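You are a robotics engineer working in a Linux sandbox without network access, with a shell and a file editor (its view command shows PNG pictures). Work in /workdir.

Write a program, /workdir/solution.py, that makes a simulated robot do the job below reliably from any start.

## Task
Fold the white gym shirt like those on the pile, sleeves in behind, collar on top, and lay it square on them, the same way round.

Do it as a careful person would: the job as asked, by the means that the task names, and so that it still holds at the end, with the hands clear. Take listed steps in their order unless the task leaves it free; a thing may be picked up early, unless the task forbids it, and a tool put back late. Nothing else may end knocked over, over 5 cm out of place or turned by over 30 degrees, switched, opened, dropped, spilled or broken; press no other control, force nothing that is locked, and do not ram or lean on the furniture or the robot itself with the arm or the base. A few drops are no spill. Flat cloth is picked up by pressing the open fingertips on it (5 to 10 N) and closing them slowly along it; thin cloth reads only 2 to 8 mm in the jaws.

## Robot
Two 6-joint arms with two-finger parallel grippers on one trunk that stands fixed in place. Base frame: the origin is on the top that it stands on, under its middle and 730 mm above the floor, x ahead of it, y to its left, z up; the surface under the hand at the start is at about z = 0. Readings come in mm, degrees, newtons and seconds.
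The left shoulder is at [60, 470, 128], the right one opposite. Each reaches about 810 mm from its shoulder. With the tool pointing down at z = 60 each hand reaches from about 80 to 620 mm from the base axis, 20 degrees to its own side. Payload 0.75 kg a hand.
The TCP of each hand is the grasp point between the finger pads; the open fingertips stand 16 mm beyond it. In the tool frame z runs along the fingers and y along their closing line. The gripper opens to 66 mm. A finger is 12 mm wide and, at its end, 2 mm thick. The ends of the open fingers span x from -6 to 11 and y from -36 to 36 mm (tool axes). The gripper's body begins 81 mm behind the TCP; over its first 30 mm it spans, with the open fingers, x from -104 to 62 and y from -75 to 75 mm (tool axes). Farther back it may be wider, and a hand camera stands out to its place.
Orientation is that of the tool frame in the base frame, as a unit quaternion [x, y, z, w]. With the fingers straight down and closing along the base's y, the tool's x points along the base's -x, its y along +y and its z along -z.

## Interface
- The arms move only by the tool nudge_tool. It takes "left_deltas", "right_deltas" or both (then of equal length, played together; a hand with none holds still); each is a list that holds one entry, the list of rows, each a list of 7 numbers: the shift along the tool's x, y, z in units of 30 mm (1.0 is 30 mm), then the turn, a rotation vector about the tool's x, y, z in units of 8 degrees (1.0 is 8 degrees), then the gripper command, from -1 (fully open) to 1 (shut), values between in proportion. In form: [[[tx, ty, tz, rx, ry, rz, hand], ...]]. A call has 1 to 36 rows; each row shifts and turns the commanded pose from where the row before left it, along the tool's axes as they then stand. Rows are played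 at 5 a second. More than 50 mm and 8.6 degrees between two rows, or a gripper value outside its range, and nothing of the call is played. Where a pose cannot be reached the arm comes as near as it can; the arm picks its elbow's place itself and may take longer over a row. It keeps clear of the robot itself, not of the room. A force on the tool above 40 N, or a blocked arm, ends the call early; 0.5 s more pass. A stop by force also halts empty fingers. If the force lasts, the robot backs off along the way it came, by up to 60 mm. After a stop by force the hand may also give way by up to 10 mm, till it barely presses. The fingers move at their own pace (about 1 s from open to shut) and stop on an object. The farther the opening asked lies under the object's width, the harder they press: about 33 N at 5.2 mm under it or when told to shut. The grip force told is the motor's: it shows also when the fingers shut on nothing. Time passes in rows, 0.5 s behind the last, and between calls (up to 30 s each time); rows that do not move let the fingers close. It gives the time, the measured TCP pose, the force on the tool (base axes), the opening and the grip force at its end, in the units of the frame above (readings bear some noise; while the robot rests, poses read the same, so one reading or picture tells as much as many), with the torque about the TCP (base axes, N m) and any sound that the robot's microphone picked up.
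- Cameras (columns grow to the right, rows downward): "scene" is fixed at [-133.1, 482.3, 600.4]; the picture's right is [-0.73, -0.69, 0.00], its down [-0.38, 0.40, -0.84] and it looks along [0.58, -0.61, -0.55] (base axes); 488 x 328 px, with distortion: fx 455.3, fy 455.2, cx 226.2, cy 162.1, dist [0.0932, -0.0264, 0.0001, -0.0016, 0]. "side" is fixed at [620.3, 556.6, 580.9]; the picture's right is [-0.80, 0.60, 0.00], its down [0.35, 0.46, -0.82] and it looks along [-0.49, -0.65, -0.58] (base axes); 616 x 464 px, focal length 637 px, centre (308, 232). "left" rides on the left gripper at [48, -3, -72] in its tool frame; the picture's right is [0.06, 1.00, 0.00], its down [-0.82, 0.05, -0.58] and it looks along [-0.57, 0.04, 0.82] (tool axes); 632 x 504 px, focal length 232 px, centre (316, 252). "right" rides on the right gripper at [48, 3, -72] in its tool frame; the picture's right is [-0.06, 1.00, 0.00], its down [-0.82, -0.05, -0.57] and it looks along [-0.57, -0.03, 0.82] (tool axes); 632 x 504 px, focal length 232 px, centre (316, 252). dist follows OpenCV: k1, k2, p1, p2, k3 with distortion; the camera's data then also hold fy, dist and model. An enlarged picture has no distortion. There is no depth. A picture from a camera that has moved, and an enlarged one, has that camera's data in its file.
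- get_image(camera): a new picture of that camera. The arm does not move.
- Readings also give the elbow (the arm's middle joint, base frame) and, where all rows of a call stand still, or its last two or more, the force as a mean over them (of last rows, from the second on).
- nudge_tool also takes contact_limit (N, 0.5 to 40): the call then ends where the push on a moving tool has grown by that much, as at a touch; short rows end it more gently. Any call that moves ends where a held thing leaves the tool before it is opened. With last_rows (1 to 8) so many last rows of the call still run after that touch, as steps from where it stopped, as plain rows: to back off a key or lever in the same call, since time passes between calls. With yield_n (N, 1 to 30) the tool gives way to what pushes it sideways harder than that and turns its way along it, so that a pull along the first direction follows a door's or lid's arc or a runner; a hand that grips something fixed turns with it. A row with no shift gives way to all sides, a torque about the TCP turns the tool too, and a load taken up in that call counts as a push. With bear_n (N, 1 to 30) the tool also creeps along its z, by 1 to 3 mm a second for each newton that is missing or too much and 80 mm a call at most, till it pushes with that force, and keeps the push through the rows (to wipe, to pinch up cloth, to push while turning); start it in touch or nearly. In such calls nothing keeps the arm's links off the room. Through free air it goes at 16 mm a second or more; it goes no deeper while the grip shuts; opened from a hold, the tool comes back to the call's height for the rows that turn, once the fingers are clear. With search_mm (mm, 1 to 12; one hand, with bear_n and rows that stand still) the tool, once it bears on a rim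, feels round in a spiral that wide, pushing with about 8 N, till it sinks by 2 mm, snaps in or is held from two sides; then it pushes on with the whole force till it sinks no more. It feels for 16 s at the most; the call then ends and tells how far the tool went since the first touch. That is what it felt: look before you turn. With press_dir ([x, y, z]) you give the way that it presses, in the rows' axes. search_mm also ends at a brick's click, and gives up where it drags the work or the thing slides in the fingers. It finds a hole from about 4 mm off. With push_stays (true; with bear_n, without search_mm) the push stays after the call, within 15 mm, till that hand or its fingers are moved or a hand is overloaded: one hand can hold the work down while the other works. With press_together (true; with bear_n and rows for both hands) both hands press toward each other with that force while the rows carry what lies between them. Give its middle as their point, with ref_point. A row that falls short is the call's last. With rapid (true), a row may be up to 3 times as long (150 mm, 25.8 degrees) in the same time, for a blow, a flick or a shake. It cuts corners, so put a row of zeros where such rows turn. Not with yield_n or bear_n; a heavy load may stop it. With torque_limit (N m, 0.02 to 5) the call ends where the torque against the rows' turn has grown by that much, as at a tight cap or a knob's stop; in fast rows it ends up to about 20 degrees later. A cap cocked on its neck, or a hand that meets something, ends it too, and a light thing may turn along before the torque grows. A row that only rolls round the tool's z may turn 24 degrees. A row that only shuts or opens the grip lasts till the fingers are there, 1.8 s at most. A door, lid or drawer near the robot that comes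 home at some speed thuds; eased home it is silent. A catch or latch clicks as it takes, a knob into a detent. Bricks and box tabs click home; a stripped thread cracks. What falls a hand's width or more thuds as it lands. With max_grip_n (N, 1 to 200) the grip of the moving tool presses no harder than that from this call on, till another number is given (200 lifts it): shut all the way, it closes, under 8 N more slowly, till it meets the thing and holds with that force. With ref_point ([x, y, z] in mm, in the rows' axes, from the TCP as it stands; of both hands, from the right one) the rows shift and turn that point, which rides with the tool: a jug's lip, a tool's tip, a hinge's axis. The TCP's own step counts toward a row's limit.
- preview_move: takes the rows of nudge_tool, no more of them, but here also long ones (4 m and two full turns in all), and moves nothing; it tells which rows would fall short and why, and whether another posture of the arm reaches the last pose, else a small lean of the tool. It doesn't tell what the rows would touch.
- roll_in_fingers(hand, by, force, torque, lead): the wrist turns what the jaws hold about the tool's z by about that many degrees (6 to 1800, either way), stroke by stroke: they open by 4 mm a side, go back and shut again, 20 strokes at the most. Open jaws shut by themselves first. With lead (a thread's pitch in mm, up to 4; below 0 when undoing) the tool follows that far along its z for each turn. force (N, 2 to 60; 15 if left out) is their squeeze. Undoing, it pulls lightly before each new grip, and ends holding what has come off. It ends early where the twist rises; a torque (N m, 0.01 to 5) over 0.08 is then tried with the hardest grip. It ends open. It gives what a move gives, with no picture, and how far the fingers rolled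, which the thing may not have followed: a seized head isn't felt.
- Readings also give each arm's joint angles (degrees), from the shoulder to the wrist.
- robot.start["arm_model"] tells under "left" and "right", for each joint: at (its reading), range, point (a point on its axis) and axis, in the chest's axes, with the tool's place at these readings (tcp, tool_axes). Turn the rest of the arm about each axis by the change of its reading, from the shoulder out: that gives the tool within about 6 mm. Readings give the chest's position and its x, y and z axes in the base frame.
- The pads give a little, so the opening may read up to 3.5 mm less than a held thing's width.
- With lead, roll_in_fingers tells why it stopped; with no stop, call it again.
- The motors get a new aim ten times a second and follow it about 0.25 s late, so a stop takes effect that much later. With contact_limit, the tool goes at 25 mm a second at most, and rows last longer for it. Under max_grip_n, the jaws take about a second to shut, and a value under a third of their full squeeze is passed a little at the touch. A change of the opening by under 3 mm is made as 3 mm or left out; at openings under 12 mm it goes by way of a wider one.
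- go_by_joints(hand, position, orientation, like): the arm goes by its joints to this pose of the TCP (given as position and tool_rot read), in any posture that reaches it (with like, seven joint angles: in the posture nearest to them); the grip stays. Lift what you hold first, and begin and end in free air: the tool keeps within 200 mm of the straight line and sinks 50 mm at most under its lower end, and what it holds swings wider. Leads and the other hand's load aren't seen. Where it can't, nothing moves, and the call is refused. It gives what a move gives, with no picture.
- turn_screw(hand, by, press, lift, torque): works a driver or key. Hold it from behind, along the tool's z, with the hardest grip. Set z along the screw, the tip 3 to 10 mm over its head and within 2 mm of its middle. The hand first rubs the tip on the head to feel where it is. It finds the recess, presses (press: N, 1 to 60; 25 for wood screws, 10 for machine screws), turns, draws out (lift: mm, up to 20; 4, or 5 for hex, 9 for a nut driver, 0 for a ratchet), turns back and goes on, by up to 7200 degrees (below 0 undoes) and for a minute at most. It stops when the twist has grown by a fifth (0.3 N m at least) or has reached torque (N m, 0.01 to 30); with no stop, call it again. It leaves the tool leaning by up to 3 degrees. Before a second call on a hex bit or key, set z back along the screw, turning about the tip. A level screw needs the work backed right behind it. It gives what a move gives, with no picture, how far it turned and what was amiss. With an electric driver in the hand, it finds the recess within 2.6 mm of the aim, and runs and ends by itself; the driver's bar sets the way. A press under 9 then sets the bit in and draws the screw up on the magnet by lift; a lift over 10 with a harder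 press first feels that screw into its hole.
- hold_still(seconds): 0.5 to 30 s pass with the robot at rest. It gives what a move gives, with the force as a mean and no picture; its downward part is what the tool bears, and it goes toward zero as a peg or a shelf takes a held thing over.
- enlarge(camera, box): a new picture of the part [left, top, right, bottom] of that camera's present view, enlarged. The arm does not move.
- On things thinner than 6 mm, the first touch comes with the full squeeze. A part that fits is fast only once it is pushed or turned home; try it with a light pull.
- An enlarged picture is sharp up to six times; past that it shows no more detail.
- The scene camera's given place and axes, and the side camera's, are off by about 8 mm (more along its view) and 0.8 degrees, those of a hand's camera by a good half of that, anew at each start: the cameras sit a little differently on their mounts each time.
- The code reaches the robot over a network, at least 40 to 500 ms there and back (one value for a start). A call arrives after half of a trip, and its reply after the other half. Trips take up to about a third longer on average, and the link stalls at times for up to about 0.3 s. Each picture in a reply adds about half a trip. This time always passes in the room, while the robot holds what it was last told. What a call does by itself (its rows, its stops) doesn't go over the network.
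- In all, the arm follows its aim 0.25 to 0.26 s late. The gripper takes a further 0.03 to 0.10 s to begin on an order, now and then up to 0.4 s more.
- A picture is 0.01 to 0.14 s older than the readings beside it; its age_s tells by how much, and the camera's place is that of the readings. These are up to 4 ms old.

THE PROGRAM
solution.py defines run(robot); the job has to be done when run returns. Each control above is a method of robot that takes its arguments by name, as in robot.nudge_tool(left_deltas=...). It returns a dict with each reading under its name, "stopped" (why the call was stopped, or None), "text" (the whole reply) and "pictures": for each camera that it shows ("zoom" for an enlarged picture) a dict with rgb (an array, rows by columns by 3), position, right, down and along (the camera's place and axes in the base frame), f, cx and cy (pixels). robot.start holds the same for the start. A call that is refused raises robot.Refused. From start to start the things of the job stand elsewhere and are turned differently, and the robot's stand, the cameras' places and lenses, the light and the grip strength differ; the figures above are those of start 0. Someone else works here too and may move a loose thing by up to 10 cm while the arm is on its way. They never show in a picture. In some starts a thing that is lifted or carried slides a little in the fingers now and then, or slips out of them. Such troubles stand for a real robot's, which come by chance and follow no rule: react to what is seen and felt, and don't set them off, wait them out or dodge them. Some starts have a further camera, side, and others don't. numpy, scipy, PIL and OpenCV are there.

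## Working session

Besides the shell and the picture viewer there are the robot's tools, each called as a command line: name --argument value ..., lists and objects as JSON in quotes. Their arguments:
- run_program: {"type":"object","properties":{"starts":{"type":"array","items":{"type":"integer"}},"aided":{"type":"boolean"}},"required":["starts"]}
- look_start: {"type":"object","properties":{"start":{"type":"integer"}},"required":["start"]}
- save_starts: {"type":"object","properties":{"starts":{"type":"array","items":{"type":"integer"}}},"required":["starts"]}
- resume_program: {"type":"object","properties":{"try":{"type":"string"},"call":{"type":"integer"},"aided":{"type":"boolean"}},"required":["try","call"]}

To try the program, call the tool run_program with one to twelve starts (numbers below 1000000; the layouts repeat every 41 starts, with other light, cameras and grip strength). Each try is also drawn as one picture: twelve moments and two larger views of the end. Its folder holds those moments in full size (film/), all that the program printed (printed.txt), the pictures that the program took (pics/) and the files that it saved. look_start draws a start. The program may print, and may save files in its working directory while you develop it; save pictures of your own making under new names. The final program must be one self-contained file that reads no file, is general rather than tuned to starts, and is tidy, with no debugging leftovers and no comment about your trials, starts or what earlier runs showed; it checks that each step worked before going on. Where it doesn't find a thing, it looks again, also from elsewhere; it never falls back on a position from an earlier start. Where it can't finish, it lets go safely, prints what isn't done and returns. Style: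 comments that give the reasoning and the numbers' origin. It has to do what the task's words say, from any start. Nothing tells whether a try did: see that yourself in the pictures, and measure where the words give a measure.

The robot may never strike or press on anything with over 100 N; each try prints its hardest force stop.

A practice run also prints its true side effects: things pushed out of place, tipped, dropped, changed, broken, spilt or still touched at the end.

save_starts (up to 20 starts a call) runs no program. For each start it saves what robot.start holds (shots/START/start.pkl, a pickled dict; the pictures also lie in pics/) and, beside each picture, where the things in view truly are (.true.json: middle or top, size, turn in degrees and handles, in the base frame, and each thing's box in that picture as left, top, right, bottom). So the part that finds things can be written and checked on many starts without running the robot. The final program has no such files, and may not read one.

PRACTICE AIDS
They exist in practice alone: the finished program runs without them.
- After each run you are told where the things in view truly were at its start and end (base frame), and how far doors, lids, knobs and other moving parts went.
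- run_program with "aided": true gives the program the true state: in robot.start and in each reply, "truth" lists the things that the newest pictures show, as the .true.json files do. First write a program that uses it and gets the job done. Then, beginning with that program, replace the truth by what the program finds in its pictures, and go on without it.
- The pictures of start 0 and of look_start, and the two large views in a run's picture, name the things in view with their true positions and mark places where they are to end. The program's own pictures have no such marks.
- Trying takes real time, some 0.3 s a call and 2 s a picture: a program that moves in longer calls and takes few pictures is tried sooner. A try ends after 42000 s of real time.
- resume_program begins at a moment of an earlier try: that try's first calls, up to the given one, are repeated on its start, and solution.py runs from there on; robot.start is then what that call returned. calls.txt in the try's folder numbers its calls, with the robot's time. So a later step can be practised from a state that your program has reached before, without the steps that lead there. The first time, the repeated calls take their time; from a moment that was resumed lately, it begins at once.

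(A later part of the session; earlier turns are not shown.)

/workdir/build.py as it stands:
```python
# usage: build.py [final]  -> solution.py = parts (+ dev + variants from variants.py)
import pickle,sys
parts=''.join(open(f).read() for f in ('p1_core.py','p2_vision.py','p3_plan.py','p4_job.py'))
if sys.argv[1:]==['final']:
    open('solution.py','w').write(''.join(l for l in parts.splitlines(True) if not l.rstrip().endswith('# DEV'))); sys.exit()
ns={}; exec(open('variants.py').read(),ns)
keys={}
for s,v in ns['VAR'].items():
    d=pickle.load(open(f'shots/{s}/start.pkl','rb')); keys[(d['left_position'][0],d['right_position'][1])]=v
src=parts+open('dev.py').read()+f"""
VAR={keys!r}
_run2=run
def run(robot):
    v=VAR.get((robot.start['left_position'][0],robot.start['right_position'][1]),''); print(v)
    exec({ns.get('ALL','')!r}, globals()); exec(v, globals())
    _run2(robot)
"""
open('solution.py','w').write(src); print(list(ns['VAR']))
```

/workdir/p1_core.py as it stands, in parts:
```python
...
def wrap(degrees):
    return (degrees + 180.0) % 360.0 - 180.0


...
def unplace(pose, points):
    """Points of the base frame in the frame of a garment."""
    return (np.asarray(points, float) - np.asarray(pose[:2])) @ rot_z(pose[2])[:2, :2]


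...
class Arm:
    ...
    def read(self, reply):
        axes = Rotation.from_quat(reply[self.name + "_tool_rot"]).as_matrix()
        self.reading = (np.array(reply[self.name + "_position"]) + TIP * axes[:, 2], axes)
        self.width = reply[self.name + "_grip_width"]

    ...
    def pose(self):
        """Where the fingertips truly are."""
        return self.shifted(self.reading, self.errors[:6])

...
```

```bash
cd /workdir && cat p4_job.py
```

```text
# ---------------------------------------------------------------- the job

# Fingertips, yaw and lean for the first pictures: they cover the table from several sides, and
# move every joint enough to tell its error.
SURVEY = [{"left": ((230, 260, 330), -30, 12), "right": ((250, -320, 330), 0, 0)},
          {"left": ((380, 330, 280), -90, 10), "right": ((330, -230, 320), -80, 0)},
          {"left": ((320, 300, 320), 50, 5), "right": ((300, -350, 300), 60, 8)},
          {"left": ((400, 330, 250), -20, 10), "right": ((230, -130, 330), 30, 15)},
          {"left": ((190, 350, 220), -60, 0), "right": ((380, -60, 200), 90, 12)},
          {"left": ((330, 170, 170), -10, 5), "right": ((260, -140, 190), 30, 10)}]
REST = {"left": ((300, 330, 220), -30, 10), "right": ((300, -330, 260), 30, 5)}

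HOVER = 10.0        # pressing begins this far over the cloth, which covers the arm's errors
PRESS_ROWS = 5      # at 16 mm/s the hand closes that gap within these rows; thick cloth needs more
PINCH_N = 7.0       # the middle of the 5 to 10 N at which cloth is picked up
HELD = 0.7          # cloth reads 2 mm or more in the jaws, less under a pull; empty jaws read 0
# Per attempt at a pinch: how much further out the outer finger starts, and the least that the jaws
# must then read. A mere edge, under 2 mm, may pull out, so it only does as the last resort.
ATTEMPTS = ((0.0, 2.0), (6.0, 2.0), (12.0, 1.5))

# A side is turned over in a full arc, the fingers rolling with it so that the pinched bit lies flat.
SIDE_ARC = Arc(jaws=42.0, dip=4.0, skew=20.0, rise=0.9, rows=12, roll=35.0, low=14.0, spread=0.0, sweep=0.0)
# The upper half goes over in a flatter arc, which keeps the sleeves from falling out. The hands
# part to hold the collar taut, and swing toward the side whose sleeve lies on top.
COLLAR_ARC = Arc(jaws=40.0, dip=3.0, skew=11.0, rise=0.58, rows=14, roll=0.0, low=24.0, spread=22.0, sweep=5.0)
COLLAR_BITE = 28.0

GAP = 30.0          # between the pile and the folded shirt before it is drawn on: room for a finger
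BITE = 24.0         # the inner finger stands this far inside the fold, so that both halves are caught
# The pinched end goes over the pile this high, for its corners hang up to 65 mm, and cloth that is
# bent sharply round the pile's rim drags the pile along.
PULL_Z = 108.0
LEG = 30.0          # after each such way the pile is checked
SLACK = 0.6         # the way that the hanging end needs to lie down straight, per mm of its height
STEER = 0.5         # degrees that the pinch is turned per mm that the collar trails aside
BACK = 14.0         # the hand goes back this far as it sets down, which lays the pinched bit flat
SQUARE = 25.0       # how near to the pile's edges the shirt has to lie


def open_hand(tip, yaw, lean):
    return np.array(tip, float), tool(yaw, lean), OPEN


class Job:
    """What is known of the shirt and the pile, and the steps of the work."""

    def __init__(self, robot):
        self.robot, self.rig = robot, Rig(robot)
        self.arms = self.rig.arms
        self.table = self.views = None
        self.pose = self.half = None            # of the shirt: where it lies, and half its open outline
        self.sides, self.end = [None, None], (0.0, 0.0)     # its folds, as folded_outline takes them
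        self.package = None                     # its length and width once it is folded in half
        self.pile = self.size = None            # pose, length and width of the pile's top shirt
        self.pile_seen = None                   # the last view of its bare top, and its pose then
        self.drawn = 0.0                        # how far the pile has been drawn toward the robot
        self.looked_twice = False

    @property
    def radius(self):
        """Of the shirt's edges: half its thickness, which grows with each fold."""
        return 12.0 if self.package is not None else CLOTH_Z + 2.5 * sum(side is not None for side in self.sides)

    def persist(self, step, *args):
        """Does a step, beginning it again where the shirt was moved meanwhile or slipped from a hand."""
        for attempts_left in range(4, -1, -1):
            try:
                return step(*args)
            except Again as again:
                print('AGAIN', again)  # DEV
                if not attempts_left:
                    raise Trouble(again) from None

    # ------------------------------------------------------------ looking

    def snap(self, hands):
        return [View(self.robot.get_image(camera=h)["pictures"][h], self.arms[h]) for h in hands]

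    def survey(self):
        """Finds the table, the shirt and the pile; failing that, it looks again from other sides."""
        for swing in (0, 20, -20):
            views = []
            for stop in SURVEY:
                self.rig.travel({h: open_hand(tip, yaw + swing, lean) for h, (tip, yaw, lean) in stop.items()})
                views += self.snap(HANDS)
            shirt = survey_shirt(views)
            if shirt is not None:
                self.pose, self.half = shirt
                self.table = Table(views, [arm.shoulder for arm in self.arms.values()])
                pile = find_pile(views, self.half, self.arms["right"].shoulder[:2], 600,
                                 without=self.covered() | ~self.table.top)
                if pile is not None:
                    self.size = pile[1]
                    self.set_pile(pile[0])
                    print('survey', self.pose, self.pile, self.size, 'far', self.table.far)  # DEV
                    return
            for arm in self.arms.values():
                arm.errors = np.zeros(12)
        raise Trouble("the open shirt and the pile are not both seen")

    def outline(self):
        if self.package is not None:
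            return pile_outline(self.half, *self.package)
        return folded_outline(self.half, self.sides, self.end)

    def covered(self):
        """The cells of the plan that the shirt takes up."""
        return ndimage.binary_dilation(plan_mask(place(self.pose, self.outline())), iterations=2)

    def middle(self):
        outline = self.outline()
        return place(self.pose, (outline.min(0) + outline.max(0)) / 2)

    def measure(self, loose):
        """Fits the shirt's pose and folds to the views; the folds named in loose may be well off.

        Returns whether edges bear out more than half of the outline in view."""
        def give(fold):
            return [20.0 if fold in loose else 3.0] * 2

        if self.package is not None:
            values, borne = fit_outline(self.views, lambda p: place(p, pile_outline(self.half, *p[3:])),
                                        np.r_[self.pose, self.package], np.r_[30.0, 30, 10, give("half")],
                                        self.radius, (25, 16, 10, 8, 7), self.radius)
            print('measure', self.pose, self.package, '->', values, 'borne %.2f' % borne)  # DEV
            if borne > 0.5:
                self.pose, self.package = values[:3], values[3:]
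            return borne > 0.5

        def unpack(p):
            return [None if side is None else p[5 + 2 * k:][:2] for k, side in enumerate(self.sides)], p[3:5]

        guess = np.concatenate([self.pose, self.end] + [(0, 0) if side is None else side for side in self.sides])
        values, borne = fit_outline(self.views, lambda p: place(p, folded_outline(self.half, *unpack(p))), guess,
                                    np.r_[30.0, 30, 10, give("hem"), give(0), give(1)],
                                    self.radius, (25, 16, 10, 7, 6), self.radius)
        print('measure', guess, '->', values, 'borne %.2f' % borne)  # DEV
        if borne > 0.5:
            self.pose, (self.sides, self.end) = values[:3], unpack(values)
        return borne > 0.5

    def look(self, first=None, loose=(), hands=HANDS, yaw=None):
        """Finds the shirt anew: where it should be, else round about, else from other sides."""
        self.views = []
        for swing in (0, 25, -25):
            self.rig.travel({h: view_step(self.arms[h], self.middle(), swing * (1 if h == "right" else -1), yaw)
                             for h in hands}, first=first)
            first = None
            self.views += self.snap(hands)
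            if self.measure(loose):
                return
            expected = self.pose
            self.pose, _ = search(self.views, self.outline(), self.radius, self.pose[2] + np.arange(-40, 41, 5),
                                  self.middle(), MOVED, self.table.height > 0)
            if self.measure(loose):
                return
            self.pose = expected
        raise Trouble("the shirt does not lie as it should")

    def offsets(self, points, radius):
        """How far points of the shirt lie from where they are taken to be, each seen by the hand over it.

        More than the 20 mm that the arms' errors explain means that the shirt has been moved: it is
        then found anew. If that does not settle it, the view from afar is trusted."""
        shifts = {}
        for hand, point in points.items():
            spot = place(self.pose, point)
            pose, borne = fit_outline(self.snap([hand]), lambda p: place(p, self.outline()), self.pose,
                                      np.array([10.0, 10, 1]), self.radius, (12, 8, 5, 4), self.radius, (spot, radius))
            print('   hover', hand, place(pose, point) - spot, '%.2f' % borne)  # DEV
            if borne > 0.5 and np.linalg.norm(place(pose, point) - spot) < 20:
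                shifts[hand] = place(pose, point) - spot
        self.looked_twice = len(shifts) < len(points) and not self.looked_twice
        if self.looked_twice:
            self.look(hands=list(points))
            raise Again("the shirt does not stay where it is seen")
        return {hand: shifts.get(hand, np.zeros(2)) for hand in points}

    def over_pile(self):
        """From here the right hand's camera looks straight down on the pile."""
        steps = [open_hand(at_height(self.pile[:2] + 10 * heading(yaw), 290), yaw, -5)
                 for yaw in self.pile[2] + np.array([90, -90])]
        return min(steps, key=lambda step: strain(self.arms["right"], self.table, [step]))

    def look_at_pile(self):
        """Finds the pile anew, for it may have been moved meanwhile."""
        views = []
        for step in [self.over_pile()] + [view_step(self.arms["right"], self.pile[:2], swing) for swing in (25, -25)]:
            self.rig.travel({"right": step})
            views += self.snap(["right"])
            found = find_pile(views, self.half, self.pile[:2], MOVED, self.size, self.covered())
            if found is not None:
                pose = found[0]
                # One picture tells the collar's end less surely than the survey did.
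                pose[2] = self.pile[2] + wrap(2 * (pose[2] - self.pile[2])) / 2
                print('pile', self.pile, '->', pose)  # DEV
                self.set_pile(pose)
                self.pile_seen = (views[0], pose)
                return
        raise Trouble("the pile is no longer seen")

    def set_pile(self, pose):
        self.pile = pose
        self.table.set_pile(place(pose, pile_outline(self.half, *self.size)))

    def overhang(self, view, side, z, most, percentile=50):
        """How far white on the level z reaches past a side of the pile, or None where no edge is seen.

        The sides count from the collar's end round to the left."""
        frame = (*self.pile[:2], self.pile[2] + 90 * side)
        points = unplace(frame, view.edge_points(z)[0])
        out = unplace(frame, view.edge_points(z, rays=view.rays + view.outward)[0]) - points
        past = points[:, 0] - self.size[side % 2] / 2
        facing = ((out[:, 0] > abs(out[:, 1])) & (past > -60) & (past < most)
                  & (abs(points[:, 1]) < self.size[1 - side % 2] / 2 - 10))
        if percentile > 50: print('overhang', side, facing.sum(), np.percentile(past[facing], (10, 50, 90)) if facing.any() else '')  # DEV
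        return float(np.percentile(past[facing], percentile)) if facing.sum() > 10 else None

    # ------------------------------------------------------------ handling

    def press(self, steps, force):
        """Sets the fingertips down on the steps, from a little above, till they bear with this force."""
        self.rig.play({h: line(self.rig.step(h), backed(step, HOVER), 3) for h, step in steps.items()})
        rows = PRESS_ROWS + int(self.radius / 3)
        for _ in range(4):
            self.rig.play({h: [self.rig.step(h)] * rows for h in steps}, bear_n=force)
            if all(self.arms[h].pose[0][2] < step[0][2] + 5 for h, step in steps.items()):
                return

    def stroke(self, tracks, force):
        """Presses the fingertips on the first step of each track and draws them along it; returns the way up."""
        self.press({h: track[0] for h, track in tracks.items()}, force)
        self.rig.play({h: [(at_height(tip, self.arms[h].pose[0][2]), axes, opening) for tip, axes, opening in track[1:]]
                       for h, track in tracks.items()}, bear_n=force)
        return {h: line(self.rig.step(h), backed(self.rig.step(h), 70), 2) for h in tracks}

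    def drag(self, path, contacts, opening, force, yaw=None):
        """Slides the shirt along a path under fingertips that press on it, then looks at it.

        Two hands part by 14 mm on the way, so that the cloth between them stays taut."""
        middle = np.mean(list(contacts.values()), axis=0)
        tracks = {h: drag_track(self.arms[h], path, spot, 7 * (spot - middle) / (np.linalg.norm(spot - middle) + 1e-6),
                                self.radius, opening) for h, spot in contacts.items()}
        self.rig.travel({h: backed(track[0], ABOVE) for h, track in tracks.items()})
        self.offsets(contacts, 180)
        up = self.stroke(tracks, force)
        self.pose = path[-1]
        self.look(up, hands=list(contacts), yaw=yaw)

    def slide(self, turn, needs, best, aside):
        """Takes the shirt, flat on the table, to where the next fold is in reach.

        The hands press near the points in best, at most aside from the shirt's middle line."""
        for _ in range(2):
            outline = self.outline()
            goal = plan_spot(self.table, outline, self.pose, turn, needs)
            if goal is None:
                return
            # Layers roll under the fingertips: a turn falls short by 0.5 % for each mm of the edges' radius.
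            middle, over = unplace(self.pose, self.middle()), goal[2] + 0.005 * self.radius * wrap(goal[2] - self.pose[2])
            goal = np.array([*place((*place(goal, middle), over), -middle), over])
            path = plan_path(self.table, outline, self.pose, goal)
            spots = np.array([spot for spot in product(np.arange(35, 450, 10.0), np.arange(-aside, aside + 1, 10.0))
                              if cv2.pointPolygonTest(outline.astype(np.float32), spot, True) > 28])
            contacts = {h: plan_contact(self.arms[h], path, best[h], spots) for h in HANDS}
< truncated lines 268-439 >
...hem so that it hides it.
        beyond_hem = 52.0
        needs = []
        for hand, grip in self.shoulder_grips().items():
            shoulder = self.arms[hand].shoulder
            needs += [((top - grip[0] - beyond_hem, grip[1]), shoulder, 240, 620), (grip, shoulder, 240, 490),
                      ((top, grip[1]), np.zeros(2), 170, np.inf)]
        self.slide(180, needs, {"left": (top - 45, 0), "right": (60, 0)}, 0)
        grips, tip = self.shoulder_grips(), np.mean(self.end) - beyond_hem
        # The middle between the shoulders is brought over the middle of the hem.
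        at_hem, at_shoulders = (self.sides[0] - self.sides[1]) / 2
        landings = {h: (tip + top - u, v + at_hem - at_shoulders) for h, (u, v) in grips.items()}
        up = self.fold(grips, landings, 0, COLLAR_ARC)
        middle = (tip + 15 + self.size[0] / 2, at_hem)
        self.pose = np.array([*place(self.pose, middle), wrap(self.pose[2] + 180)])
        self.package = self.size + (5, 10)
        self.look(up, ["half"])

    def smooth(self):
        """Strokes the chest outward from both sides of the collar, and checks the folded shirt's size."""
        tracks = {}
        for hand, sign in (("left", 1), ("right", -1)):
            spots = place(self.pose, [(50, sign * v) for v in range(52, 85, 8)])
            tracks[hand] = [(at_height(spot, self.radius), tool(self.pose[2] - sign * 90, 32), 45.0) for spot in spots]
        self.rig.travel({h: backed(track[0], 45) for h, track in tracks.items()}, height=50)
        self.look(self.stroke(tracks, 3.0), ["half"])
        # The pile's size is that of its outline, some 8 mm less than the shirts' own.
        if np.abs(self.package - self.size - 8).max() > 1.5 * SQUARE:
            raise Trouble("it has come out at {:.0f} x {:.0f} mm".format(*self.package))

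    # ------------------------------------------------------------ laying on the pile

    def beyond_pile(self):
        """The pose, in line with the pile, from which the folded shirt is drawn onto it."""
        return np.array([*place(self.pile, ((self.size[0] + self.package[0]) / 2 + GAP, 0)), self.pile[2]])

    def shove(self, start, end):
        """Pushes the pile along its length with the open fingertips, which slide on the table.

        start and end give the u of the edge they meet. Returns False if there is no room for that."""
        arm, way = self.arms["right"], np.sign(end - start)
        for lean, flip in product((20, 10), (1, -1)):
            axes = tool(self.pile[2] + 90 - 90 * way * flip, lean * flip)
            # The fingers come down well clear of the edge, and touch it with their sides, 6 mm from their middle.
            marks = np.linspace(start - way * 34, end - way * 6, int(abs(end - start) / 12) + 4)
            track = [(at_height(place(self.pile, (u, 0)), 0), axes, OPEN) for u in marks]
            above = (track[0][0] + 45 * UP, axes, OPEN)
            route = self.rig.route("right", self.rig.step("right"), above, 130)
            if strain(arm, self.table, track) < 2 and self.rig.allows("right", route[1:] + [track[0], track[-1]]):
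                print('shove', start, end, lean, flip)  # DEV
                self.rig.travel({"right": above}, height=130)
                self.stroke({"right": track}, 2.0)
                away = (at_height(place(self.pile, (end - way * 20, 0)), 70), axes, OPEN)
                self.rig.play({"right": line(self.rig.step("right"), away, 3)})
                return True
        print('no shove')  # DEV
        return False

    def make_room(self):
        """Draws the pile nearer if the shirt would not fit between it and the wall."""
        lack = (place(self.beyond_pile(), self.outline())[:, 0].max() - self.table.far) / heading(self.pile[2])[0]
        print('lack', lack)  # DEV
        before = self.pile
        if lack > 3 and self.shove(self.size[0] / 2 + 10, self.size[0] / 2 - lack + 3):
            self.look_at_pile()
            self.drawn -= unplace(before, self.pile[:2])[0]

    def line_up(self):
        """Slides the folded shirt to the collar's end of the pile, in line with it."""
        for _ in range(4):
            self.look_at_pile()
            self.make_room()
            goal = self.beyond_pile()
            off, skew = goal[:2] - self.pose[:2], wrap(goal[2] - self.pose[2])
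            print('beside', unplace((0, 0, goal[2]), -off), -skew)  # DEV
            along, aside = unplace((0, 0, goal[2]), off)
            # Drawn by one end, the shirt trails into line, which takes up what is left within these limits.
            if -25 < along < 10 and abs(aside) < 14 and abs(skew) < 6:
                return
            # The fingertips creep on the cloth, so they go a little further than the shirt is to.
            goal += (*off * 0.04, np.clip(skew, -3, 3))
            path = plan_path(self.table, self.outline(), self.pose, goal)
            spot = plan_contact(self.arms["right"], path, (-10, 0), np.c_[np.arange(-60, 0, 10.0), np.zeros(6)])
            self.drag(path, {"right": spot}, 58.0, 4.0, self.pile[2])

    def take_end(self, on_pile):
        """Pinches the middle of the folded end with the right hand, the only one that reaches the pile."""
        self.pinch({"right": np.array([BITE - self.package[0] / 2, 3.0])}, {"right": tool(self.pose[2] + 90)},
                   self.pose[2] + 180, BITE + 12, (0, 0) if on_pile else (1, 0), PILE_RIM if on_pile else 0.0)

    def has_room(self, step):
        """Whether the right hand can go to a step and draw back from it, clear of the post and the arm's foot."""
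        return strain(self.arms["right"], self.table, [step]) < 2 and self.rig.allows("right", [step, backed(step, 45)])

    def follow_pile(self, shift):
        """Notes that the pile has come this far toward the robot, if that is more than a view's own error."""
        if shift > 6:
            self.drawn += shift
            self.set_pile(np.array([*place(self.pile, (-shift, 0)), self.pile[2]]))
        return shift > 6

    def trail(self, view, u):
        """How far to the left the collar of the trailing shirt is set to land, with the hand at u; None if unseen."""
        guess = np.array([*place(self.pile, (u + self.package[0] / 2 - 45, 0)), self.pile[2]])
        collar = (self.package[0] / 2 - 20, 0)
        pose, borne = fit_outline([view], lambda p: place(p, self.outline()), guess, np.array([30.0, 30, 10]),
                                  6.0, (25, 16, 10, 6, 5), 6.0, (place(guess, collar), 110))
        print('   trail %.0f %.0f %.1f' % (unplace(self.pile, place(pose, collar))[1], wrap(pose[2] - self.pile[2]), borne))  # DEV
        # Each degree that the tail is turned takes it about a mm further aside on its way up.
        return unplace(self.pile, place(pose, collar))[1] + wrap(pose[2] - self.pile[2]) + 6 if borne > 0.6 else None

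    def draw_on(self):
        """Draws the pinched end over the pile to its near end, so that the shirt trails flat behind it."""
        arm = self.arms["right"]
        (start, aside), skew = unplace(self.pile, arm.pose[0][:2]), wrap(self.pose[2] - self.pile[2])
        twist, trails, height = 0.0, [], PULL_Z

        def over(u, z, tilt):
            """The hand comes into line with the pile by degrees; its fingers trail by tilt."""
            left = np.interp(start - u, (25, 145), (1, 0))
            turn = self.pile[2] + left * skew + twist
            return at_height(place(self.pile, (u, 6 + left * (aside - 6))), z), tipped(tool(turn + 90), turn, tilt), 0.0

        def pull(u, z, tilt):
            """Goes at 28 mm a row at most, too slowly to billow the cloth; returns whether it is still held."""
            here, there = self.rig.step("right"), over(u, z, tilt)
            self.rig.play({"right": line(here, there, int(np.linalg.norm(there[0] - here[0]) / 28) + 1)})
            return arm.width >= HELD

        def nearest():
            """Where the hand ends: 17 mm nearer than its bite belongs, for the pinch holds cloth back.

            Close to the arm's own foot it has to lean away from that, or else stop short."""
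            for tilt, short in [(0, 0)] + [(-12, short) for short in range(0, 41, 8)]:
                end = BITE - 17 - self.package[0] / 2 + short
                if self.has_room(over(end - 6, 58, tilt)):
                    break
            print('nearest', end, tilt, short)  # DEV
            return end, tilt

        # The first lift has a call of its own, which takes up the slack left from pressing.
        u = start - 12
        if not pull(u, 85, 8):
            return
        end, tilt = nearest()
        for _ in range(12):
            # The last of the way is left for coming down, which takes up the slack of the raised end.
            ahead = u - end - SLACK * (height - PILE_TOP - 2 * self.radius)
            if ahead < 8:
                break
            u -= ahead / max(round(ahead / LEG), 1)
            if not pull(u, height, np.interp(u - end, (15, 75), (tilt, 18))):
                return
            view = self.snap(["right"])[0]
            if 50 < u < start - 45:
                trails += [v for v in [self.trail(view, u)] if v is not None]
                twist = np.clip(-STEER * sum(trails) / max(len(trails), 1), -12, 12)
            shift = top_shift(*self.pile_seen, view, self.pile, u - 20)
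            print('leg %.0f z %.0f tw %.0f given %.1f' % (u, arm.pose[0][2], twist, shift))  # DEV
            if self.follow_pile(shift):
                u, height = u + shift, min(height + 20, PULL_Z + 40)
                end, tilt = nearest()
        self.report('pull')  # DEV
        if pull(end, PILE_TOP + 20, tilt):
            pull(end + BACK, PILE_TOP + self.radius, tilt)

    def wipe_off(self):
        """A track that opens the jaws and leaves over the folded end, which strokes the pinched-up lip flat.

        It rises slowly, so that the inner finger only brushes, and is cut short where there is no room."""
        tip, axes, _ = self.rig.step("right")
        track = [(tip - at_height(out * heading(self.pile[2]), -up), axes, 30.0)
                 for out, up in ((0, 0), (9, 2), (18, 4), (27, 6), (36, 14))]
        while len(track) > 1 and not self.has_room(track[-1]):
            track.pop()
        print('wipe', len(track))  # DEV
        return {"right": track + line(track[-1], backed(track[-1], 45), 2)}

    def shortfall(self):
        """Looks from above how far the shirt's collar still hangs over the pile's end."""
        short = 0.0
        self.views = self.snap(["right"])
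        # The shirt was let go at the pile's near end, so white well beyond that is the pile itself.
        beyond_end = self.overhang(self.views[0], 2, PILE_RIM, 150) or 0.0
        if beyond_end > 20:
            self.follow_pile(beyond_end)
        for _ in range(2):      # the farther the edge hangs over, the lower it lies
            z = np.interp(short, (10, 70), (PILE_TOP + self.radius, self.radius))
            short = self.overhang(self.views[0], 0, z, self.package[0] + GAP, 90) or 0.0
        return short

    def lay(self):
        """Lays the folded shirt on the pile; where it slips or falls short, it is taken up again."""
        self.rig.travel({"left": open_hand(*REST["left"]), "right": self.over_pile()})
        self.line_up()
        self.report('beside')  # DEV
        for attempt in range(3):
            self.take_end(on_pile=attempt > 0)
            self.draw_on()
            let_go, held = self.arms["right"].pose[0][:2], self.arms["right"].width >= HELD
            up = self.wipe_off() if held else self.release(["right"])
            if unplace(self.pile, let_go)[0] > self.size[0] / 2 - 10:
                self.look(up, hands=["right"], yaw=self.pile[2])
                raise Again("the shirt slips from the fingers")
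            self.rig.travel({"right": self.over_pile()}, 140, up)
            short = self.shortfall()
            print('short', short)  # DEV
            self.report('laid')  # DEV
            if short < SQUARE - 5:
                return
            # White does not show on white, so the folded end is taken to lie where the hand left it.
            # If it slipped, the collar tells; hanging down the pile's side takes up to 14 mm of the length.
            near_end = (unplace(self.pile, let_go)[0] - BACK if held else
                        self.size[0] / 2 + short - self.package[0] + np.interp(short, (10, 70), (0, 14)))
            self.pose = np.array([*place(self.pile, (near_end + self.package[0] / 2, 0)), self.pile[2]])

    def finish(self):
        """Pushes the pile back if it has come far out of place, and checks it all from above."""
        if self.drawn > 30 and self.shove(-self.size[0] / 2, self.drawn - self.size[0] / 2):
            self.rig.travel({"right": self.over_pile()}, height=140)
            self.views = self.snap(["right"])
            # The pile is taken to have gone as far as its near end is seen to have.
            back = -(self.overhang(self.views[0], 2, PILE_TOP, 70) or -self.drawn)
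            self.set_pile(np.array([*place(self.pile, (back, 0)), self.pile[2]]))
        seen = [self.overhang(self.views[0], side, PILE_TOP + self.radius, 150, 90) for side in range(4)]
        seen = [past for past in seen if past is not None]
        if len(seen) < 3:
            raise Trouble("its edges are not seen")
        if max(seen) > SQUARE:
            raise Trouble(f"it reaches {max(seen):.0f} mm past an edge of the pile")

    def let_go(self):
        """Sets down what the hands still hold, and takes them clear."""
        holding = [h for h, arm in self.arms.items() if arm.opening == 0]
        if holding:
            self.press({h: (at_height(self.rig.step(h)[0], self.table.height[cell_of(self.rig.step(h)[0])] + 20),
                            *self.rig.step(h)[1:]) for h in holding}, 2.0)
            self.rig.play(self.release(holding))
        self.rig.travel({h: open_hand(*REST[h]) for h in HANDS}, height=140)


def run(robot):
    job = Job(robot)
    robot.job = job  # DEV
    steps = [("finding the shirt and the pile", job.survey),
             ("folding the first side", job.fold_side, 1), ("folding the first side", job.tuck_in, 1),
             ("folding the second side", job.fold_side, 0), ("folding the second side", job.tuck_in, 0),
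             ("finding the pile again", job.look_at_pile),
             ("folding the shirt in half", job.fold_collar), ("smoothing the shirt", job.smooth),
             ("laying the shirt on the pile", job.lay), ("leaving it square on the pile", job.finish)]
    for name, *step in steps:
        try:
            job.persist(*step)
        except (Trouble, robot.Refused) as trouble:
            print(f"Not done: {name}, and what follows it: {trouble}")
            with suppress(Trouble, robot.Refused):
                job.let_go()
            return
    print("The shirt lies folded on the pile.")
```

```bash
cd /workdir && sed -n 255,445p p4_job.py
```

```text
        The hands press near the points in best, at most aside from the shirt's middle line."""
        for _ in range(2):
            outline = self.outline()
            goal = plan_spot(self.table, outline, self.pose, turn, needs)
            if goal is None:
                return
            # Layers roll under the fingertips: a turn falls short by 0.5 % for each mm of the edges' radius.
            middle, over = unplace(self.pose, self.middle()), goal[2] + 0.005 * self.radius * wrap(goal[2] - self.pose[2])
            goal = np.array([*place((*place(goal, middle), over), -middle), over])
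            path = plan_path(self.table, outline, self.pose, goal)
            spots = np.array([spot for spot in product(np.arange(35, 450, 10.0), np.arange(-aside, aside + 1, 10.0))
                              if cv2.pointPolygonTest(outline.astype(np.float32), spot, True) > 28])
            contacts = {h: plan_contact(self.arms[h], path, best[h], spots) for h in HANDS}
            print('slide', self.pose, '->', goal, contacts, len(path))  # DEV
            self.drag(path, contacts, 20.0, 5.0)

    def nip(self, steps, outward, least):
        """Presses the open fingers on the steps and shuts them; returns the hands that caught too little.

        The inner finger stands still while the outer one sweeps the edge up to it, for a finger
        that moved on the cloth would pull the whole shirt along."""
        self.press(steps, PINCH_N)
        tracks = {}
        for hand in steps:
            tip, axes, opening = self.rig.step(hand)
            shut = (tip - across(axes, outward) * opening / 2 * (1, 1, -1), axes, 0.0)
            tracks[hand] = line(self.rig.step(hand), shut, 4) + [shut] * 2
        self.rig.play(tracks, bear_n=PINCH_N)
        print('PINCH', {h: self.arms[h].width for h in steps})  # DEV
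        missed = [h for h in steps if self.arms[h].width < least]
        if missed:
            self.rig.play(self.release(missed))
        return missed

    def pinch(self, grips, axes, outward, jaws, correct=(1, 1), floor=0.0):
        """Pinches up the cloth just outside the grips (points of the shirt, which lies on the level floor).

        correct tells whether a last look from close by corrects the aim along the jaws' way and across it."""
        hands, shifts, frame = list(grips), None, (0, 0, outward)
        for further, least in ATTEMPTS:
            steps = {}
            for h in hands:
                out = across(axes[h], outward) * (jaws + further) / 2
                spot = place(self.pose, grips[h]) + out[:2] - heading(outward) * further / 2
                z = floor + max(self.radius - abs(out[2]), abs(out[2]))
                steps[h] = (at_height(spot, z), axes[h], jaws + further)
            self.rig.travel({h: backed(steps[h], ABOVE) for h in hands}, height=floor + (30 if further else 80))
            if any(correct):
                shifts = shifts or self.offsets(grips, 100)
                for h in hands:
                    steps[h][0][:2] += place(frame, unplace(frame, shifts[h]) * correct)
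            # A thin bite of the folded shirt holds its outermost layer alone, which furls when it is pulled.
            hands = self.nip(steps, outward, least + (0.0 if self.package is None else 0.6))
            if not hands:
                return
        self.look(self.release(grips), hands=list(grips))
        raise Slipped("the cloth cannot be pinched")

    def release(self, hands, opening=26.0):
        """Tracks that open the jaws and draw the fingers out from the cloth."""
        tracks = {}
        for hand in hands:
            opened = (*self.rig.step(hand)[:2], opening)
            tracks[hand] = [opened] + line(opened, backed(opened, 55), 3)
        return tracks

    def fold(self, grips, landings, way, arc, correct=(1, 1)):
        """Turns an edge over, from the grips to the landings; returns the tracks that let go of it.

        way is the bearing, on the shirt, from the fold to that edge."""
        outward = self.pose[2] + way

        def track(hand, hold, shares):
            return fold_track(self.arms[hand], place(self.pose, grips[hand]), place(self.pose, landings[hand]), hold,
                              outward, arc, shares)

        holds = plan_hands({h: self.arms[h] for h in grips}, self.table, outward, arc, track)
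        tracks = {h: track(h, holds[h], np.linspace(0, 1, arc.rows + 1)) for h in grips}
        for h, t in tracks.items(): print('fold', h, t[0][0], t[-1][0], 'yaw %.0f lean %.0f roll %.0f +%.0f' % (wrap(bearing(-t[0][1][:2, 0]) - outward), np.degrees(np.arccos(-t[0][1][2, 2])), *holds[h][1:]), 'slack %.0f head %.0f' % (min(self.arms[h].slack(*s[:2]) for s in t), min(self.table.headroom(*s[:2]) for s in t)))  # DEV
        self.pinch(grips, {h: steps[0][1] for h, steps in tracks.items()}, outward, arc.jaws, correct)
        # The last two steps have a call of their own, so that the hands land without lag.
        ran = self.rig.play({h: steps[1:-2] for h, steps in tracks.items()})
        reached = int(np.argmin([sum(np.linalg.norm(tracks[h][k][0] - self.arms[h].pose[0]) for h in grips)
                                 for k in range(arc.rows + 1)]))
        empty = [h for h in grips if self.arms[h].width < HELD]
        if empty and (ran or reached < 0.6 * arc.rows):
            # A corner that was never lifted, or slips before the top of the arc, stays on its own
            # side, so the other is laid back too.
            self.rig.play({h: [backed(step, 40 if h in empty else 8) for step in steps[reached::-1]]
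                           for h, steps in tracks.items()})
            self.look(self.release(grips))
            raise Slipped("the cloth slips from the fingers")
        self.rig.play({h: steps[min(reached + 1, arc.rows - 1):] for h, steps in tracks.items()})
        return self.release(grips)

    # ------------------------------------------------------------ folding

    def side_grips(self, k, corners=None):
        """Points inside the sleeve's tip and the hem's corner, such that the outer finger stands just off the cloth."""
        corners = corners or {"left": self.half[CUFF_HIGH], "right": self.half[HEM]}
        inward = {"left": (-11, 6 - SIDE_ARC.jaws), "right": (18, 8 - SIDE_ARC.jaws)}
        return {h: (corner + inward[h]) * (1, (1, -1)[k]) for h, corner in corners.items()}

    def crease(self, k):
        """How far from the middle, at hem and shoulder, a side is to be folded to give the pile's width.

        The hem is aimed 2 mm narrower, for it springs open a little. There the second side makes up for
        half of what the first is off; at the shoulder it does not, so that the collar stays in the middle."""
        wanted, other = self.size[1] / 2 + np.array([0.0, 2.0]), self.sides[1 - k]
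        return wanted if other is None else wanted + (wanted - other) * (0.5, 0)

    def turn_in(self, k, grips, correct):
        """Folds points of one side over its crease."""
        sign, crease, top = (1, -1)[k], self.crease(k), self.half[NAPE, 0]
        # Wherever a corner is taken up, it belongs at the mirror image of its place in the flat shirt.
        # The sleeve lands 20 mm short of that, for its long flap rounds and pulls at the crease.
        flat = self.side_grips(k)
        landings = {h: (u, sign * (2 * np.interp(u, (0, top), crease) + (20 if h == "left" else 0)) - flat[h][1])
                    for h, (u, _) in grips.items()}
        up = self.fold(grips, landings, sign * 90, SIDE_ARC, correct)
        self.sides[k] = crease
        self.look(up, [k])

    def fold_side(self, k):
        """Folds the left (0) or right (1) side of the shirt, which lies face down, onto its back.

        For that the shirt lies across the robot's front, the collar to the left."""
        needs = [(self.side_grips(j)[h], self.arms[h].shoulder, 240, 550)
                 for j in (0, 1) for h in HANDS if self.sides[j] is None]
        self.slide(90, needs, {"left": (self.half[NAPE, 0] - 60, 135), "right": (35, -10)}, 200)
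        with suppress(Slipped):     # the corners then lie elsewhere, and tuck_in seeks them
            self.turn_in(k, self.side_grips(k), (1, 1))

    def strays(self, k):
        """For each hand the outermost corner that the views show outside a side's crease, in its half of the shirt."""
        sign, top = (1, -1)[k], self.half[NAPE, 0]
        cloth, table = votes(self.views, CLOTH_Z)
        white = ndimage.binary_opening((cloth > 0.5) & (table < 0.5) & (self.table.height == 0), np.ones((3, 3)))
        # Glare on the wood is white too, but does not hang together with the shirt.
        white = ndimage.binary_propagation(white & self.covered(), mask=white)
        points = unplace(self.pose, PLAN_POINTS[white]) * (1, sign)
        u, v = points.T
        # Seen at a slant, the crease itself hides up to 30 mm of the table behind it.
        outside = ((v > np.interp(u, (0, top), self.crease(k)) + 30) & (v < self.half[CUFF_HIGH, 1] + 30)
                   & (u > -20) & (u < top))
        corners = {}
        for hand, part, way in (("left", u > 0.55 * top, (0.2, 1)), ("right", u < 0.3 * top, (-0.6, 1))):
            found = points[outside & part]
            print('stray', hand, len(found) * CELL ** 2)  # DEV
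            if len(found) * CELL ** 2 > 400:
                corners[hand] = found[np.argmax(found @ way)]
        return corners

    def tuck_in(self, k):
        """Checks that all of a side has gone over, and folds in what has not."""
        corners = self.strays(k)
        if corners:
            spots = {h: place(self.pose, grip) for h, grip in self.side_grips(k, corners).items()}
            self.rig.travel({h: view_step(self.arms[h], spot, height=170.0) for h, spot in spots.items()})
            self.views += self.snap(spots)
            corners = self.strays(k)
        if corners:
            print('tuck', corners)  # DEV
            self.turn_in(k, self.side_grips(k, corners), (0, 0))
            raise Again("a part of the side stays outside its crease")
        if self.sides[k] is None:
            self.sides[k] = self.crease(k)
            self.look(loose=[k])

    def shoulder_grips(self):
        """Points behind each shoulder's seam, 16 mm inside the crease, where body and sleeve are caught together.

        On narrow shoulders they lie further out, for the two grippers' bodies need 150 mm between them."""
        grips = {}
        for hand, k, sign in (("right", 0, 1), ("left", 1, -1)):
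            v = np.clip(75, self.sides[k][1] - 16, self.sides[k][1] - 11)
            seam = np.interp(v, self.half[[NECK, SHOULDER], 1], self.half[[NECK, SHOULDER], 0])
            grips[hand] = np.array([seam - COLLAR_BITE, sign * v])
        return grips

    def fold_collar(self):
        """Folds the upper half over the lower, which turns the chest up and the collar away from the robot."""
        top = self.half[COLLAR_TIP, 0]
        # The hands aim this far past the hem: the lower half is drawn along as the upper lands, and
        # the collar is to end a little beyond the hem so that it hides it.
        beyond_hem = 52.0
        needs = []
        for hand, grip in self.shoulder_grips().items():
            shoulder = self.arms[hand].shoulder
            needs += [((top - grip[0] - beyond_hem, grip[1]), shoulder, 240, 620), (grip, shoulder, 240, 490),
                      ((top, grip[1]), np.zeros(2), 170, np.inf)]
```

```bash
cd /workdir && cat p3_plan.py; cat t21.py; cat ls.sh
```

```text
# ---------------------------------------------------------------- planning

MARGIN = 25.0           # cloth is kept this far from other things where there is room
FRONT = 85.0            # and this far ahead of the post and the arms' feet
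UPRIGHT_REACH = 555.0   # up to this far from its shoulder a hand works upright with the elbow well bent
MOVED = 160.0           # a thing is sought this far round its last place: 10 cm and a margin
ABOVE = 65.0            # from this far over a pinch the hand's camera checks the cloth


def backed(step, distance):
    """The step with the hand drawn back along its fingers."""
    return step[0] - distance * step[1][:, 2], step[1], step[2]


def across(axes, outward):
    """The jaws' line of closing, from the inner finger to the one that lies toward the bearing outward."""
    return axes[:, 1] * np.sign(axes[:2, 1] @ heading(outward))


def beyond(value, limit, scale):
    """A cost that is 0 up to the limit and 1 a scale further on."""
    return (np.maximum(value - limit, 0) / scale) ** 2


def farthest(polygon, a, b):
    """The longest way that a corner of an outline goes between two poses."""
    return np.linalg.norm(place(a, polygon) - place(b, polygon), axis=1).max()


def plan_spot(table, polygon, now, turn, needs):
    """The pose near this turn at which a garment lies clear of all else and handy for the arms.

    Each need (point of the garment, point of the base frame, least, most) bounds a distance.
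    Returns None if the pose it has now is nearly as good."""
    rim = along_outline(polygon, 25.0)

    def cost(origins, extra):
        turned = (0, 0, turn + extra)
        room = table.room(origins[:, None] + place(turned, rim)).min(1)
        total = (extra / 10) ** 2 + beyond(-room, -MARGIN, 15) + beyond(-room, -MARGIN / 2, 3)
        total += beyond(-(origins[:, 0] + place(turned, rim)[:, 0].min()), -FRONT, 10)
        for point, centre, least, most in needs:
            distance = np.linalg.norm(origins + place(turned, point) - centre[:2], axis=1)
            total += beyond(distance, most, 30) + beyond(-distance, -least, 20)
        return total

    origins = PLAN_POINTS[40:190:2, 120:260:2].reshape(-1, 2)
    costs = {extra: cost(origins, extra) for extra in range(-30, 31, 5)}
    extra = min(costs, key=lambda e: costs[e].min())
    best = np.array([*origins[costs[extra].argmin()], turn + extra])
    if cost(now[None, :2], wrap(now[2] - turn))[0] < costs[extra].min() + 9 or farthest(polygon, now, best) < 25:
        return None
    return best


def plan_path(table, polygon, start, goal):
    """Poses from start to goal, a row apart, on a curve that takes the garment round obstacles."""
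    middle = (polygon.min(0) + polygon.max(0)) / 2
    rim = along_outline(polygon, 25.0) - middle
    a, b, turn = place(start, middle), place(goal, middle), wrap(goal[2] - start[2])
    bulges = np.stack(np.meshgrid(*[np.arange(-120, 121, 20.0)] * 2), -1).reshape(-1, 2)

    def poses(shares, bulge, delay):
        return (a + (b - a) * shares[:, None] + 4 * (shares * (1 - shares))[:, None] * bulge[..., None, :],
                start[2] + turn * (shares - delay * shares * (1 - shares)))

    options = []
    for delay in (0.0, -0.8, 0.8):
        middles, turns = poses(np.linspace(0, 1, 21), bulges, delay)
        rims = np.array([place((0, 0, t), rim) for t in turns])
        cost = beyond(-table.room(middles[:, :, None] + rims).min(2), -MARGIN, 8).mean(1)
        cost += (np.linalg.norm(bulges, axis=1) / 150) ** 2 + 0.1 * abs(delay)
        options.append((cost.min(), cost.argmin(), delay))
    _, index, delay = min(options)
    # At 4 degrees and 18 mm a row the cloth is dragged at about 0.1 m/s, too slowly to billow.
    rows = int(np.clip(max(abs(turn) / 4, (np.linalg.norm(b - a) + np.linalg.norm(bulges[index])) / 18), 4, 30))
    middles, turns = poses(np.linspace(0, 1, rows + 1), bulges[index], delay)
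    return [np.array([*place((*m, t), -middle), t]) for m, t in zip(middles, turns)]


def plan_contact(arm, path, best, spots):
    """The spot, as near as may be to the best one, by which a hand can drag a garment along a path."""
    ways = np.array([place(pose, spots) for pose in path])
    distance = np.linalg.norm(ways - arm.shoulder[:2], axis=2)
    post = np.linalg.norm(np.linspace(arm.shoulder[:2], ways, 15), axis=3).min((0, 1))
    return spots[np.argmin(beyond(distance.max(0), UPRIGHT_REACH, 60) + beyond(-distance.min(0), -240, 20)
                           + beyond(-post, -150, 5) + (((spots - best) / (30, 80)) ** 2).sum(1))]


def drag_track(arm, path, spot, creep, z, opening):
    """Steps that keep the fingertips on a spot of the garment and turn with it.

    Beyond its upright reach the hand leans outward; each degree gains it 3.4 mm."""
    points = np.array([place(pose, spot + creep * share) for pose, share in zip(path, np.linspace(0, 1, len(path)))])
    out = points - arm.shoulder[:2]
    azimuths = np.array([bearing(o) for o in out])
    turns = np.array([pose[2] for pose in path])
    lacking = np.maximum(np.linalg.norm(out, axis=1) - UPRIGHT_REACH, 0)
    yaws = turns + np.average(azimuths - turns, weights=lacking + 5)
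    leans = np.minimum(lacking / 3.4 / np.maximum(np.cos(np.radians(yaws - azimuths)), 0.5), 40)
    return [(at_height(p, z), tool(yaw, lean), opening) for p, yaw, lean in zip(points, yaws, leans)]


def hand_gap(a, b):
    """The gap between the bodies of the two grippers, along the line from one to the other."""
    way = (b[0] - a[0]) / np.linalg.norm(b[0] - a[0])
    return (b[0] @ way + (BODY @ b[1].T @ way).min()) - (a[0] @ way + (BODY @ a[1].T @ way).max())


def strain(arm, table, steps):
    """A cost for coming near the joints' limits or near obstacles on these steps."""
    return (beyond(-min(arm.slack(*step[:2]) for step in steps), -6, 2)
            + beyond(-min(table.headroom(*step[:2]) for step in steps), -20, 5)
            + beyond(-min(np.linalg.norm(arm.spine(step)[:, :2], axis=1).min() for step in steps), -150, 15))


def plan_hands(arms, table, outward, arc, track):
    """For each hand how to hold it in a fold whose pinch closes about along the bearing outward.

    A hold is (axes at the pinch, roll, added lean); track(hand, hold, shares) gives its steps. That
    one is chosen which is nearest to upright, square and fully rolled while in reach and clear."""
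    turns = [(arc.roll, 0), (arc.roll / 2, 0), (0, 0)] if arc.roll else [(0, 0), (0, 10), (0, 20)]
    options = {hand: [] for hand in arms}
    for hand, arm in arms.items():
        for side, skew, lean, turn in product((90, -90), (0, -15, 15, -30, 30), (0, 10, 20, 28, 35), turns):
            yaw = outward + side + skew
            hold = (tool(yaw, lean), *turn)
            steps = track(hand, hold, np.linspace(0, 1, 5))
            away = abs(wrap(yaw - bearing(steps[0][0] - arm.shoulder)))
            if away < 140:
                pinch = (steps[0][0] + at_height(heading(outward) * arc.jaws / 2, 0), *steps[0][1:])
                steps = [backed(pinch, ABOVE), pinch, *steps, backed(steps[-1], 45)]
                cost = (skew / arc.skew) ** 2 + (lean / 25) ** 2 + (arc.roll - turn[0]) / 9 + (turn[1] / 14) ** 2
                # Leaning by over 20 degrees, the fingertips meet the cloth with a corner only.
                cost += beyond(lean, 20, 2.5)
                options[hand].append((cost + strain(arm, table, steps) + beyond(away, 90, 60), hold, steps))
        options[hand] = sorted(options[hand], key=lambda option: option[0])[:25]

    def total(choice):
        gap = min(map(hand_gap, choice[0][2], choice[1][2])) if len(choice) > 1 else np.inf
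        return sum(option[0] for option in choice) + beyond(-gap, -30, 8)

    return {hand: option[1] for hand, option in zip(arms, min(product(*options.values()), key=total))}


class Arc(NamedTuple):
    """How an edge is turned over."""
    jaws: float     # opening at the pinch
    dip: float      # tilt at the pinch: the outer finger stands on the table, the inner on cloth
    skew: float     # about how far the jaws may be out of square with the edge
    rise: float     # height, as a share of a half circle's
    rows: int
    roll: float     # how far the fingers roll to point back at the fold
    low: float      # height at which the edge is let go
    spread: float   # how far the hands part
    sweep: float    # how far both swing toward the left hand at the top


def fold_track(arm, grip, landing, hold, outward, arc, shares):
    """Steps that turn a pinched edge over like a page.

    The arc is slackened on the way up and down, where a taut flap would drag the rest along."""
    axes, roll, lean = hold
    # After pressing, a stretched arm runs well under its track, which would pleat a short flap.
    short = np.linalg.norm(landing - grip) < 150
    sag = np.interp(np.linalg.norm(grip - arm.shoulder[:2]), (420, 600), (0, 20)) if short else 0.0
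    grip, landing = at_height(grip, CLOTH_Z), at_height(landing, arc.low)
    sideways, side = at_height(heading(outward - 90), 0), np.sign(arm.shoulder[1])
    steps = []
    for share in shares:
        angle = np.pi * share
        radius = 1 - (0.08 if share < 0.5 else 0.05) * abs(np.sin(2 * angle))
        tip = grip + (landing - grip) * (1 - radius * np.cos(angle)) / 2
        tip += sideways * (side * arc.spread / 2 * min(3 * share, 1)
                           + arc.sweep * np.interp(share, (0.1, 0.55, 0.7, 0.97), (0, 1, 1, 0)))
        tip[2] += arc.rise * np.linalg.norm(landing - grip) / 2 * radius * np.sin(angle) + sag * (0 < share < 0.9)
        leaned = axes @ rot_y(-lean * min(1.5 * share, 1))
        steps.append((tip, tipped(leaned, outward, roll * share - arc.dip * (1 - share)), 0.0))
    return steps


def view_step(arm, centre, swing=0.0, yaw=None, height=250.0):
    """Where a hand looks at a point of the table from its own side, over its fingers.

    The camera sees freely from 12 degrees behind the fingers' line to 34 ahead of it."""
    out = np.asarray(centre[:2]) - arm.shoulder[:2]
    yaw = (bearing(out) if yaw is None else yaw) + swing
    back = np.clip(np.linalg.norm(out) - 230, 60, 190)
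    while True:
        tip = at_height(centre - back * heading(yaw), height)
        lean = np.clip(np.degrees(np.arctan2(back + 60, height + 80)) - 20, 0, 35)
        if arm.slack(tip, tool(yaw, lean)) > 3 or back > 400:
            return tip, tool(yaw, lean), OPEN
        back += 15
import sys,pickle,glob,re
exec(''.join(open(f).read() for f in ('p1_core.py','p2_vision.py')))
def marks(view,pose,z,half):
    g=np.stack(np.meshgrid(np.arange(-half[0],half[0],2.0)-15,np.arange(-half[1],half[1],2.0)),-1)
    light=view.sample(view.light,np.dstack([place(pose,g),np.full(g.shape[:2],z)]))
    return ndimage.gaussian_filter(1-light/(ndimage.grey_closing(light,5)+1e-6),1.5)
def likeness(a,pa,za,b,pb,zb):
    t=marks(a,pa,za,(40,54))
    return max(cv2.matchTemplate(marks(b,pb+(0,0,turn),zb,(70,84)),t,cv2.TM_CCOEFF_NORMED).max() for turn in range(-12,13,4))
for d in sorted(sum((glob.glob(f'runs/{r}*') for r in sys.argv[1:]),[])):
    try: st,err,pics=pickle.load(open(f'{d}/views.pkl','rb'))
    except Exception: continue
    arm=Arm('right',st); arm.errors=err['right']; L=open(d+'/log.txt').read().split('\n'); ms=[]; last=None; bare=None
    for l in L:
        m=re.match(r'\s+#(\d+) pic right',l)
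        if m: last=int(m.group(1))
        if l.startswith('measure') and l.count('[')==3: ms.append((last,np.array(re.findall(r'\[([^\]]*)\]',l)[2].split(),float)[:3]))
        if l.startswith('pile '): bare=(last,np.array(re.findall(r'\[([^\]]*)\]',l)[1].split(),float))
    if len(ms)<2: continue
    def V(n): p=[p for p in pics if p[0]==n][0][2]; return View(dict(p,rgb=cv2.imdecode(p['rgb'],1)),arm)
    n,cam,p,J,T=[p for p in pics if p[1]=='right'][-1]; fin=V(n); pb=V(bare[0])
    print(d[5:],'smooth-final %.2f'%likeness(V(ms[1][0]),ms[1][1],22,fin,J['pile'],64),'pile-final %.2f'%likeness(pb,bare[1],42,fin,J['pile'],64),'pile-smooth %.2f'%likeness(pb,bare[1],42,V(ms[1][0]),ms[1][1],22),'pile-folded %.2f'%likeness(pb,bare[1],42,V(ms[0][0]),ms[0][1],22),flush=True)
#!/bin/bash
cd /workdir; for d in runs/$1_*; do echo "${d#runs/$1_start} $(head -1 $d/printed.txt) $(grep -E '^(leg|   trail|nearest|wipe|short|Not done|AGAIN|no shove|shove|PINCH|tuck|R end shirt)|stopped:' $d/log.txt | sed -e 's/^leg.*given //' -e 's/   trail /t/' -e 's/\(\.[0-9]\)[0-9]*/\1/g' -e 's/\.0\b//g' -e "s/PINCH\|'left':\|'right':\|[{},]\|R end shirt\|corners\|nearest -[0-9.]*//g" -e 's/  */ /g' -e 's/^ //' | tr '\n' '|')"; done
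```

```bash
cd /workdir && python3 - <<'E'
s=open('p4_job.py').read()
old="""            middle, over = unplace(self.pose, self.middle()), goal[2] + 0.005 * self.radius * wrap(goal[2] - self.pose[2])
"""
new="""            over = goal[2] + 0.005 * self.radius * wrap(goal[2] - self.pose[2])
            middle = unplace(self.pose, self.middle())
"""
assert old in s
open('p4_job.py','w').write(s.replace(old,new))
import collections,random
used=[int(x) for x in """344196 40007 153130 482713 626596 713140 335595 70708 332269 211732 500501 631224 347270 485770 716192 43057 629648 338673 73774 214815 156187 503581 634292 335362 775007 112366 655741 355583 53579 4709 199707 792035 635908 505439 476792 88074 582045 747893 613582 770944 465544 349936 692555 523431 531311 831077 188796 593820 751172 404376 653028 659094 515160 298336 603935 447529 779808 517430""".split()]
c=collections.Counter(u%41 for u in used)
print(sorted((c[l],l) for l in range(40)))
print([u%41 for u in used[-24:]])
E
python3 build.py && timeout 550 python3 mock.py 0,14 | tail -8; cat variants.py
```

```text
[(1, 0), (1, 2), (1, 3), (1, 4), (1, 6), (1, 8), (1, 9), (1, 12), (1, 13), (1, 15), (1, 16), (1, 18), (1, 22), (1, 23), (1, 26), (1, 27), (1, 28), (1, 30), (1, 31), (1, 35), (1, 37), (1, 38), (1, 39), (2, 1), (2, 5), (2, 7), (2, 10), (2, 11), (2, 14), (2, 17), (2, 19), (2, 20), (2, 21), (2, 24), (2, 25), (2, 29), (2, 33), (2, 34), (2, 36), (3, 32)]
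[3, 6, 9, 12, 17, 21, 30, 1, 24, 25, 33, 7, 32, 17, 11, 34, 21, 19, 36, 20, 5, 14, 29, 10]
[]
leg 5 z 108 tw -0 given 0.0
leg -23 z 108 tw -0 given 0.0
leg -52 z 108 tw -0 given 0.0
leg -80 z 108 tw -0 given 0.0
wipe 5
short -10.0
The shirt lies folded on the pile.
cpu 2.6 sim 156
VAR={}
```

```bash
cd /workdir && python3 - <<'E'
import random
random.seed(5701)
print([41*random.randrange(100,24000)+l for l in (0,2,4,8,13,15,16,18,22,23,26,27)])
E
```

```text
[776212, 877976, 772977, 460192, 704475, 259873, 881229, 109939, 967540, 724657, 475216, 277802]
```

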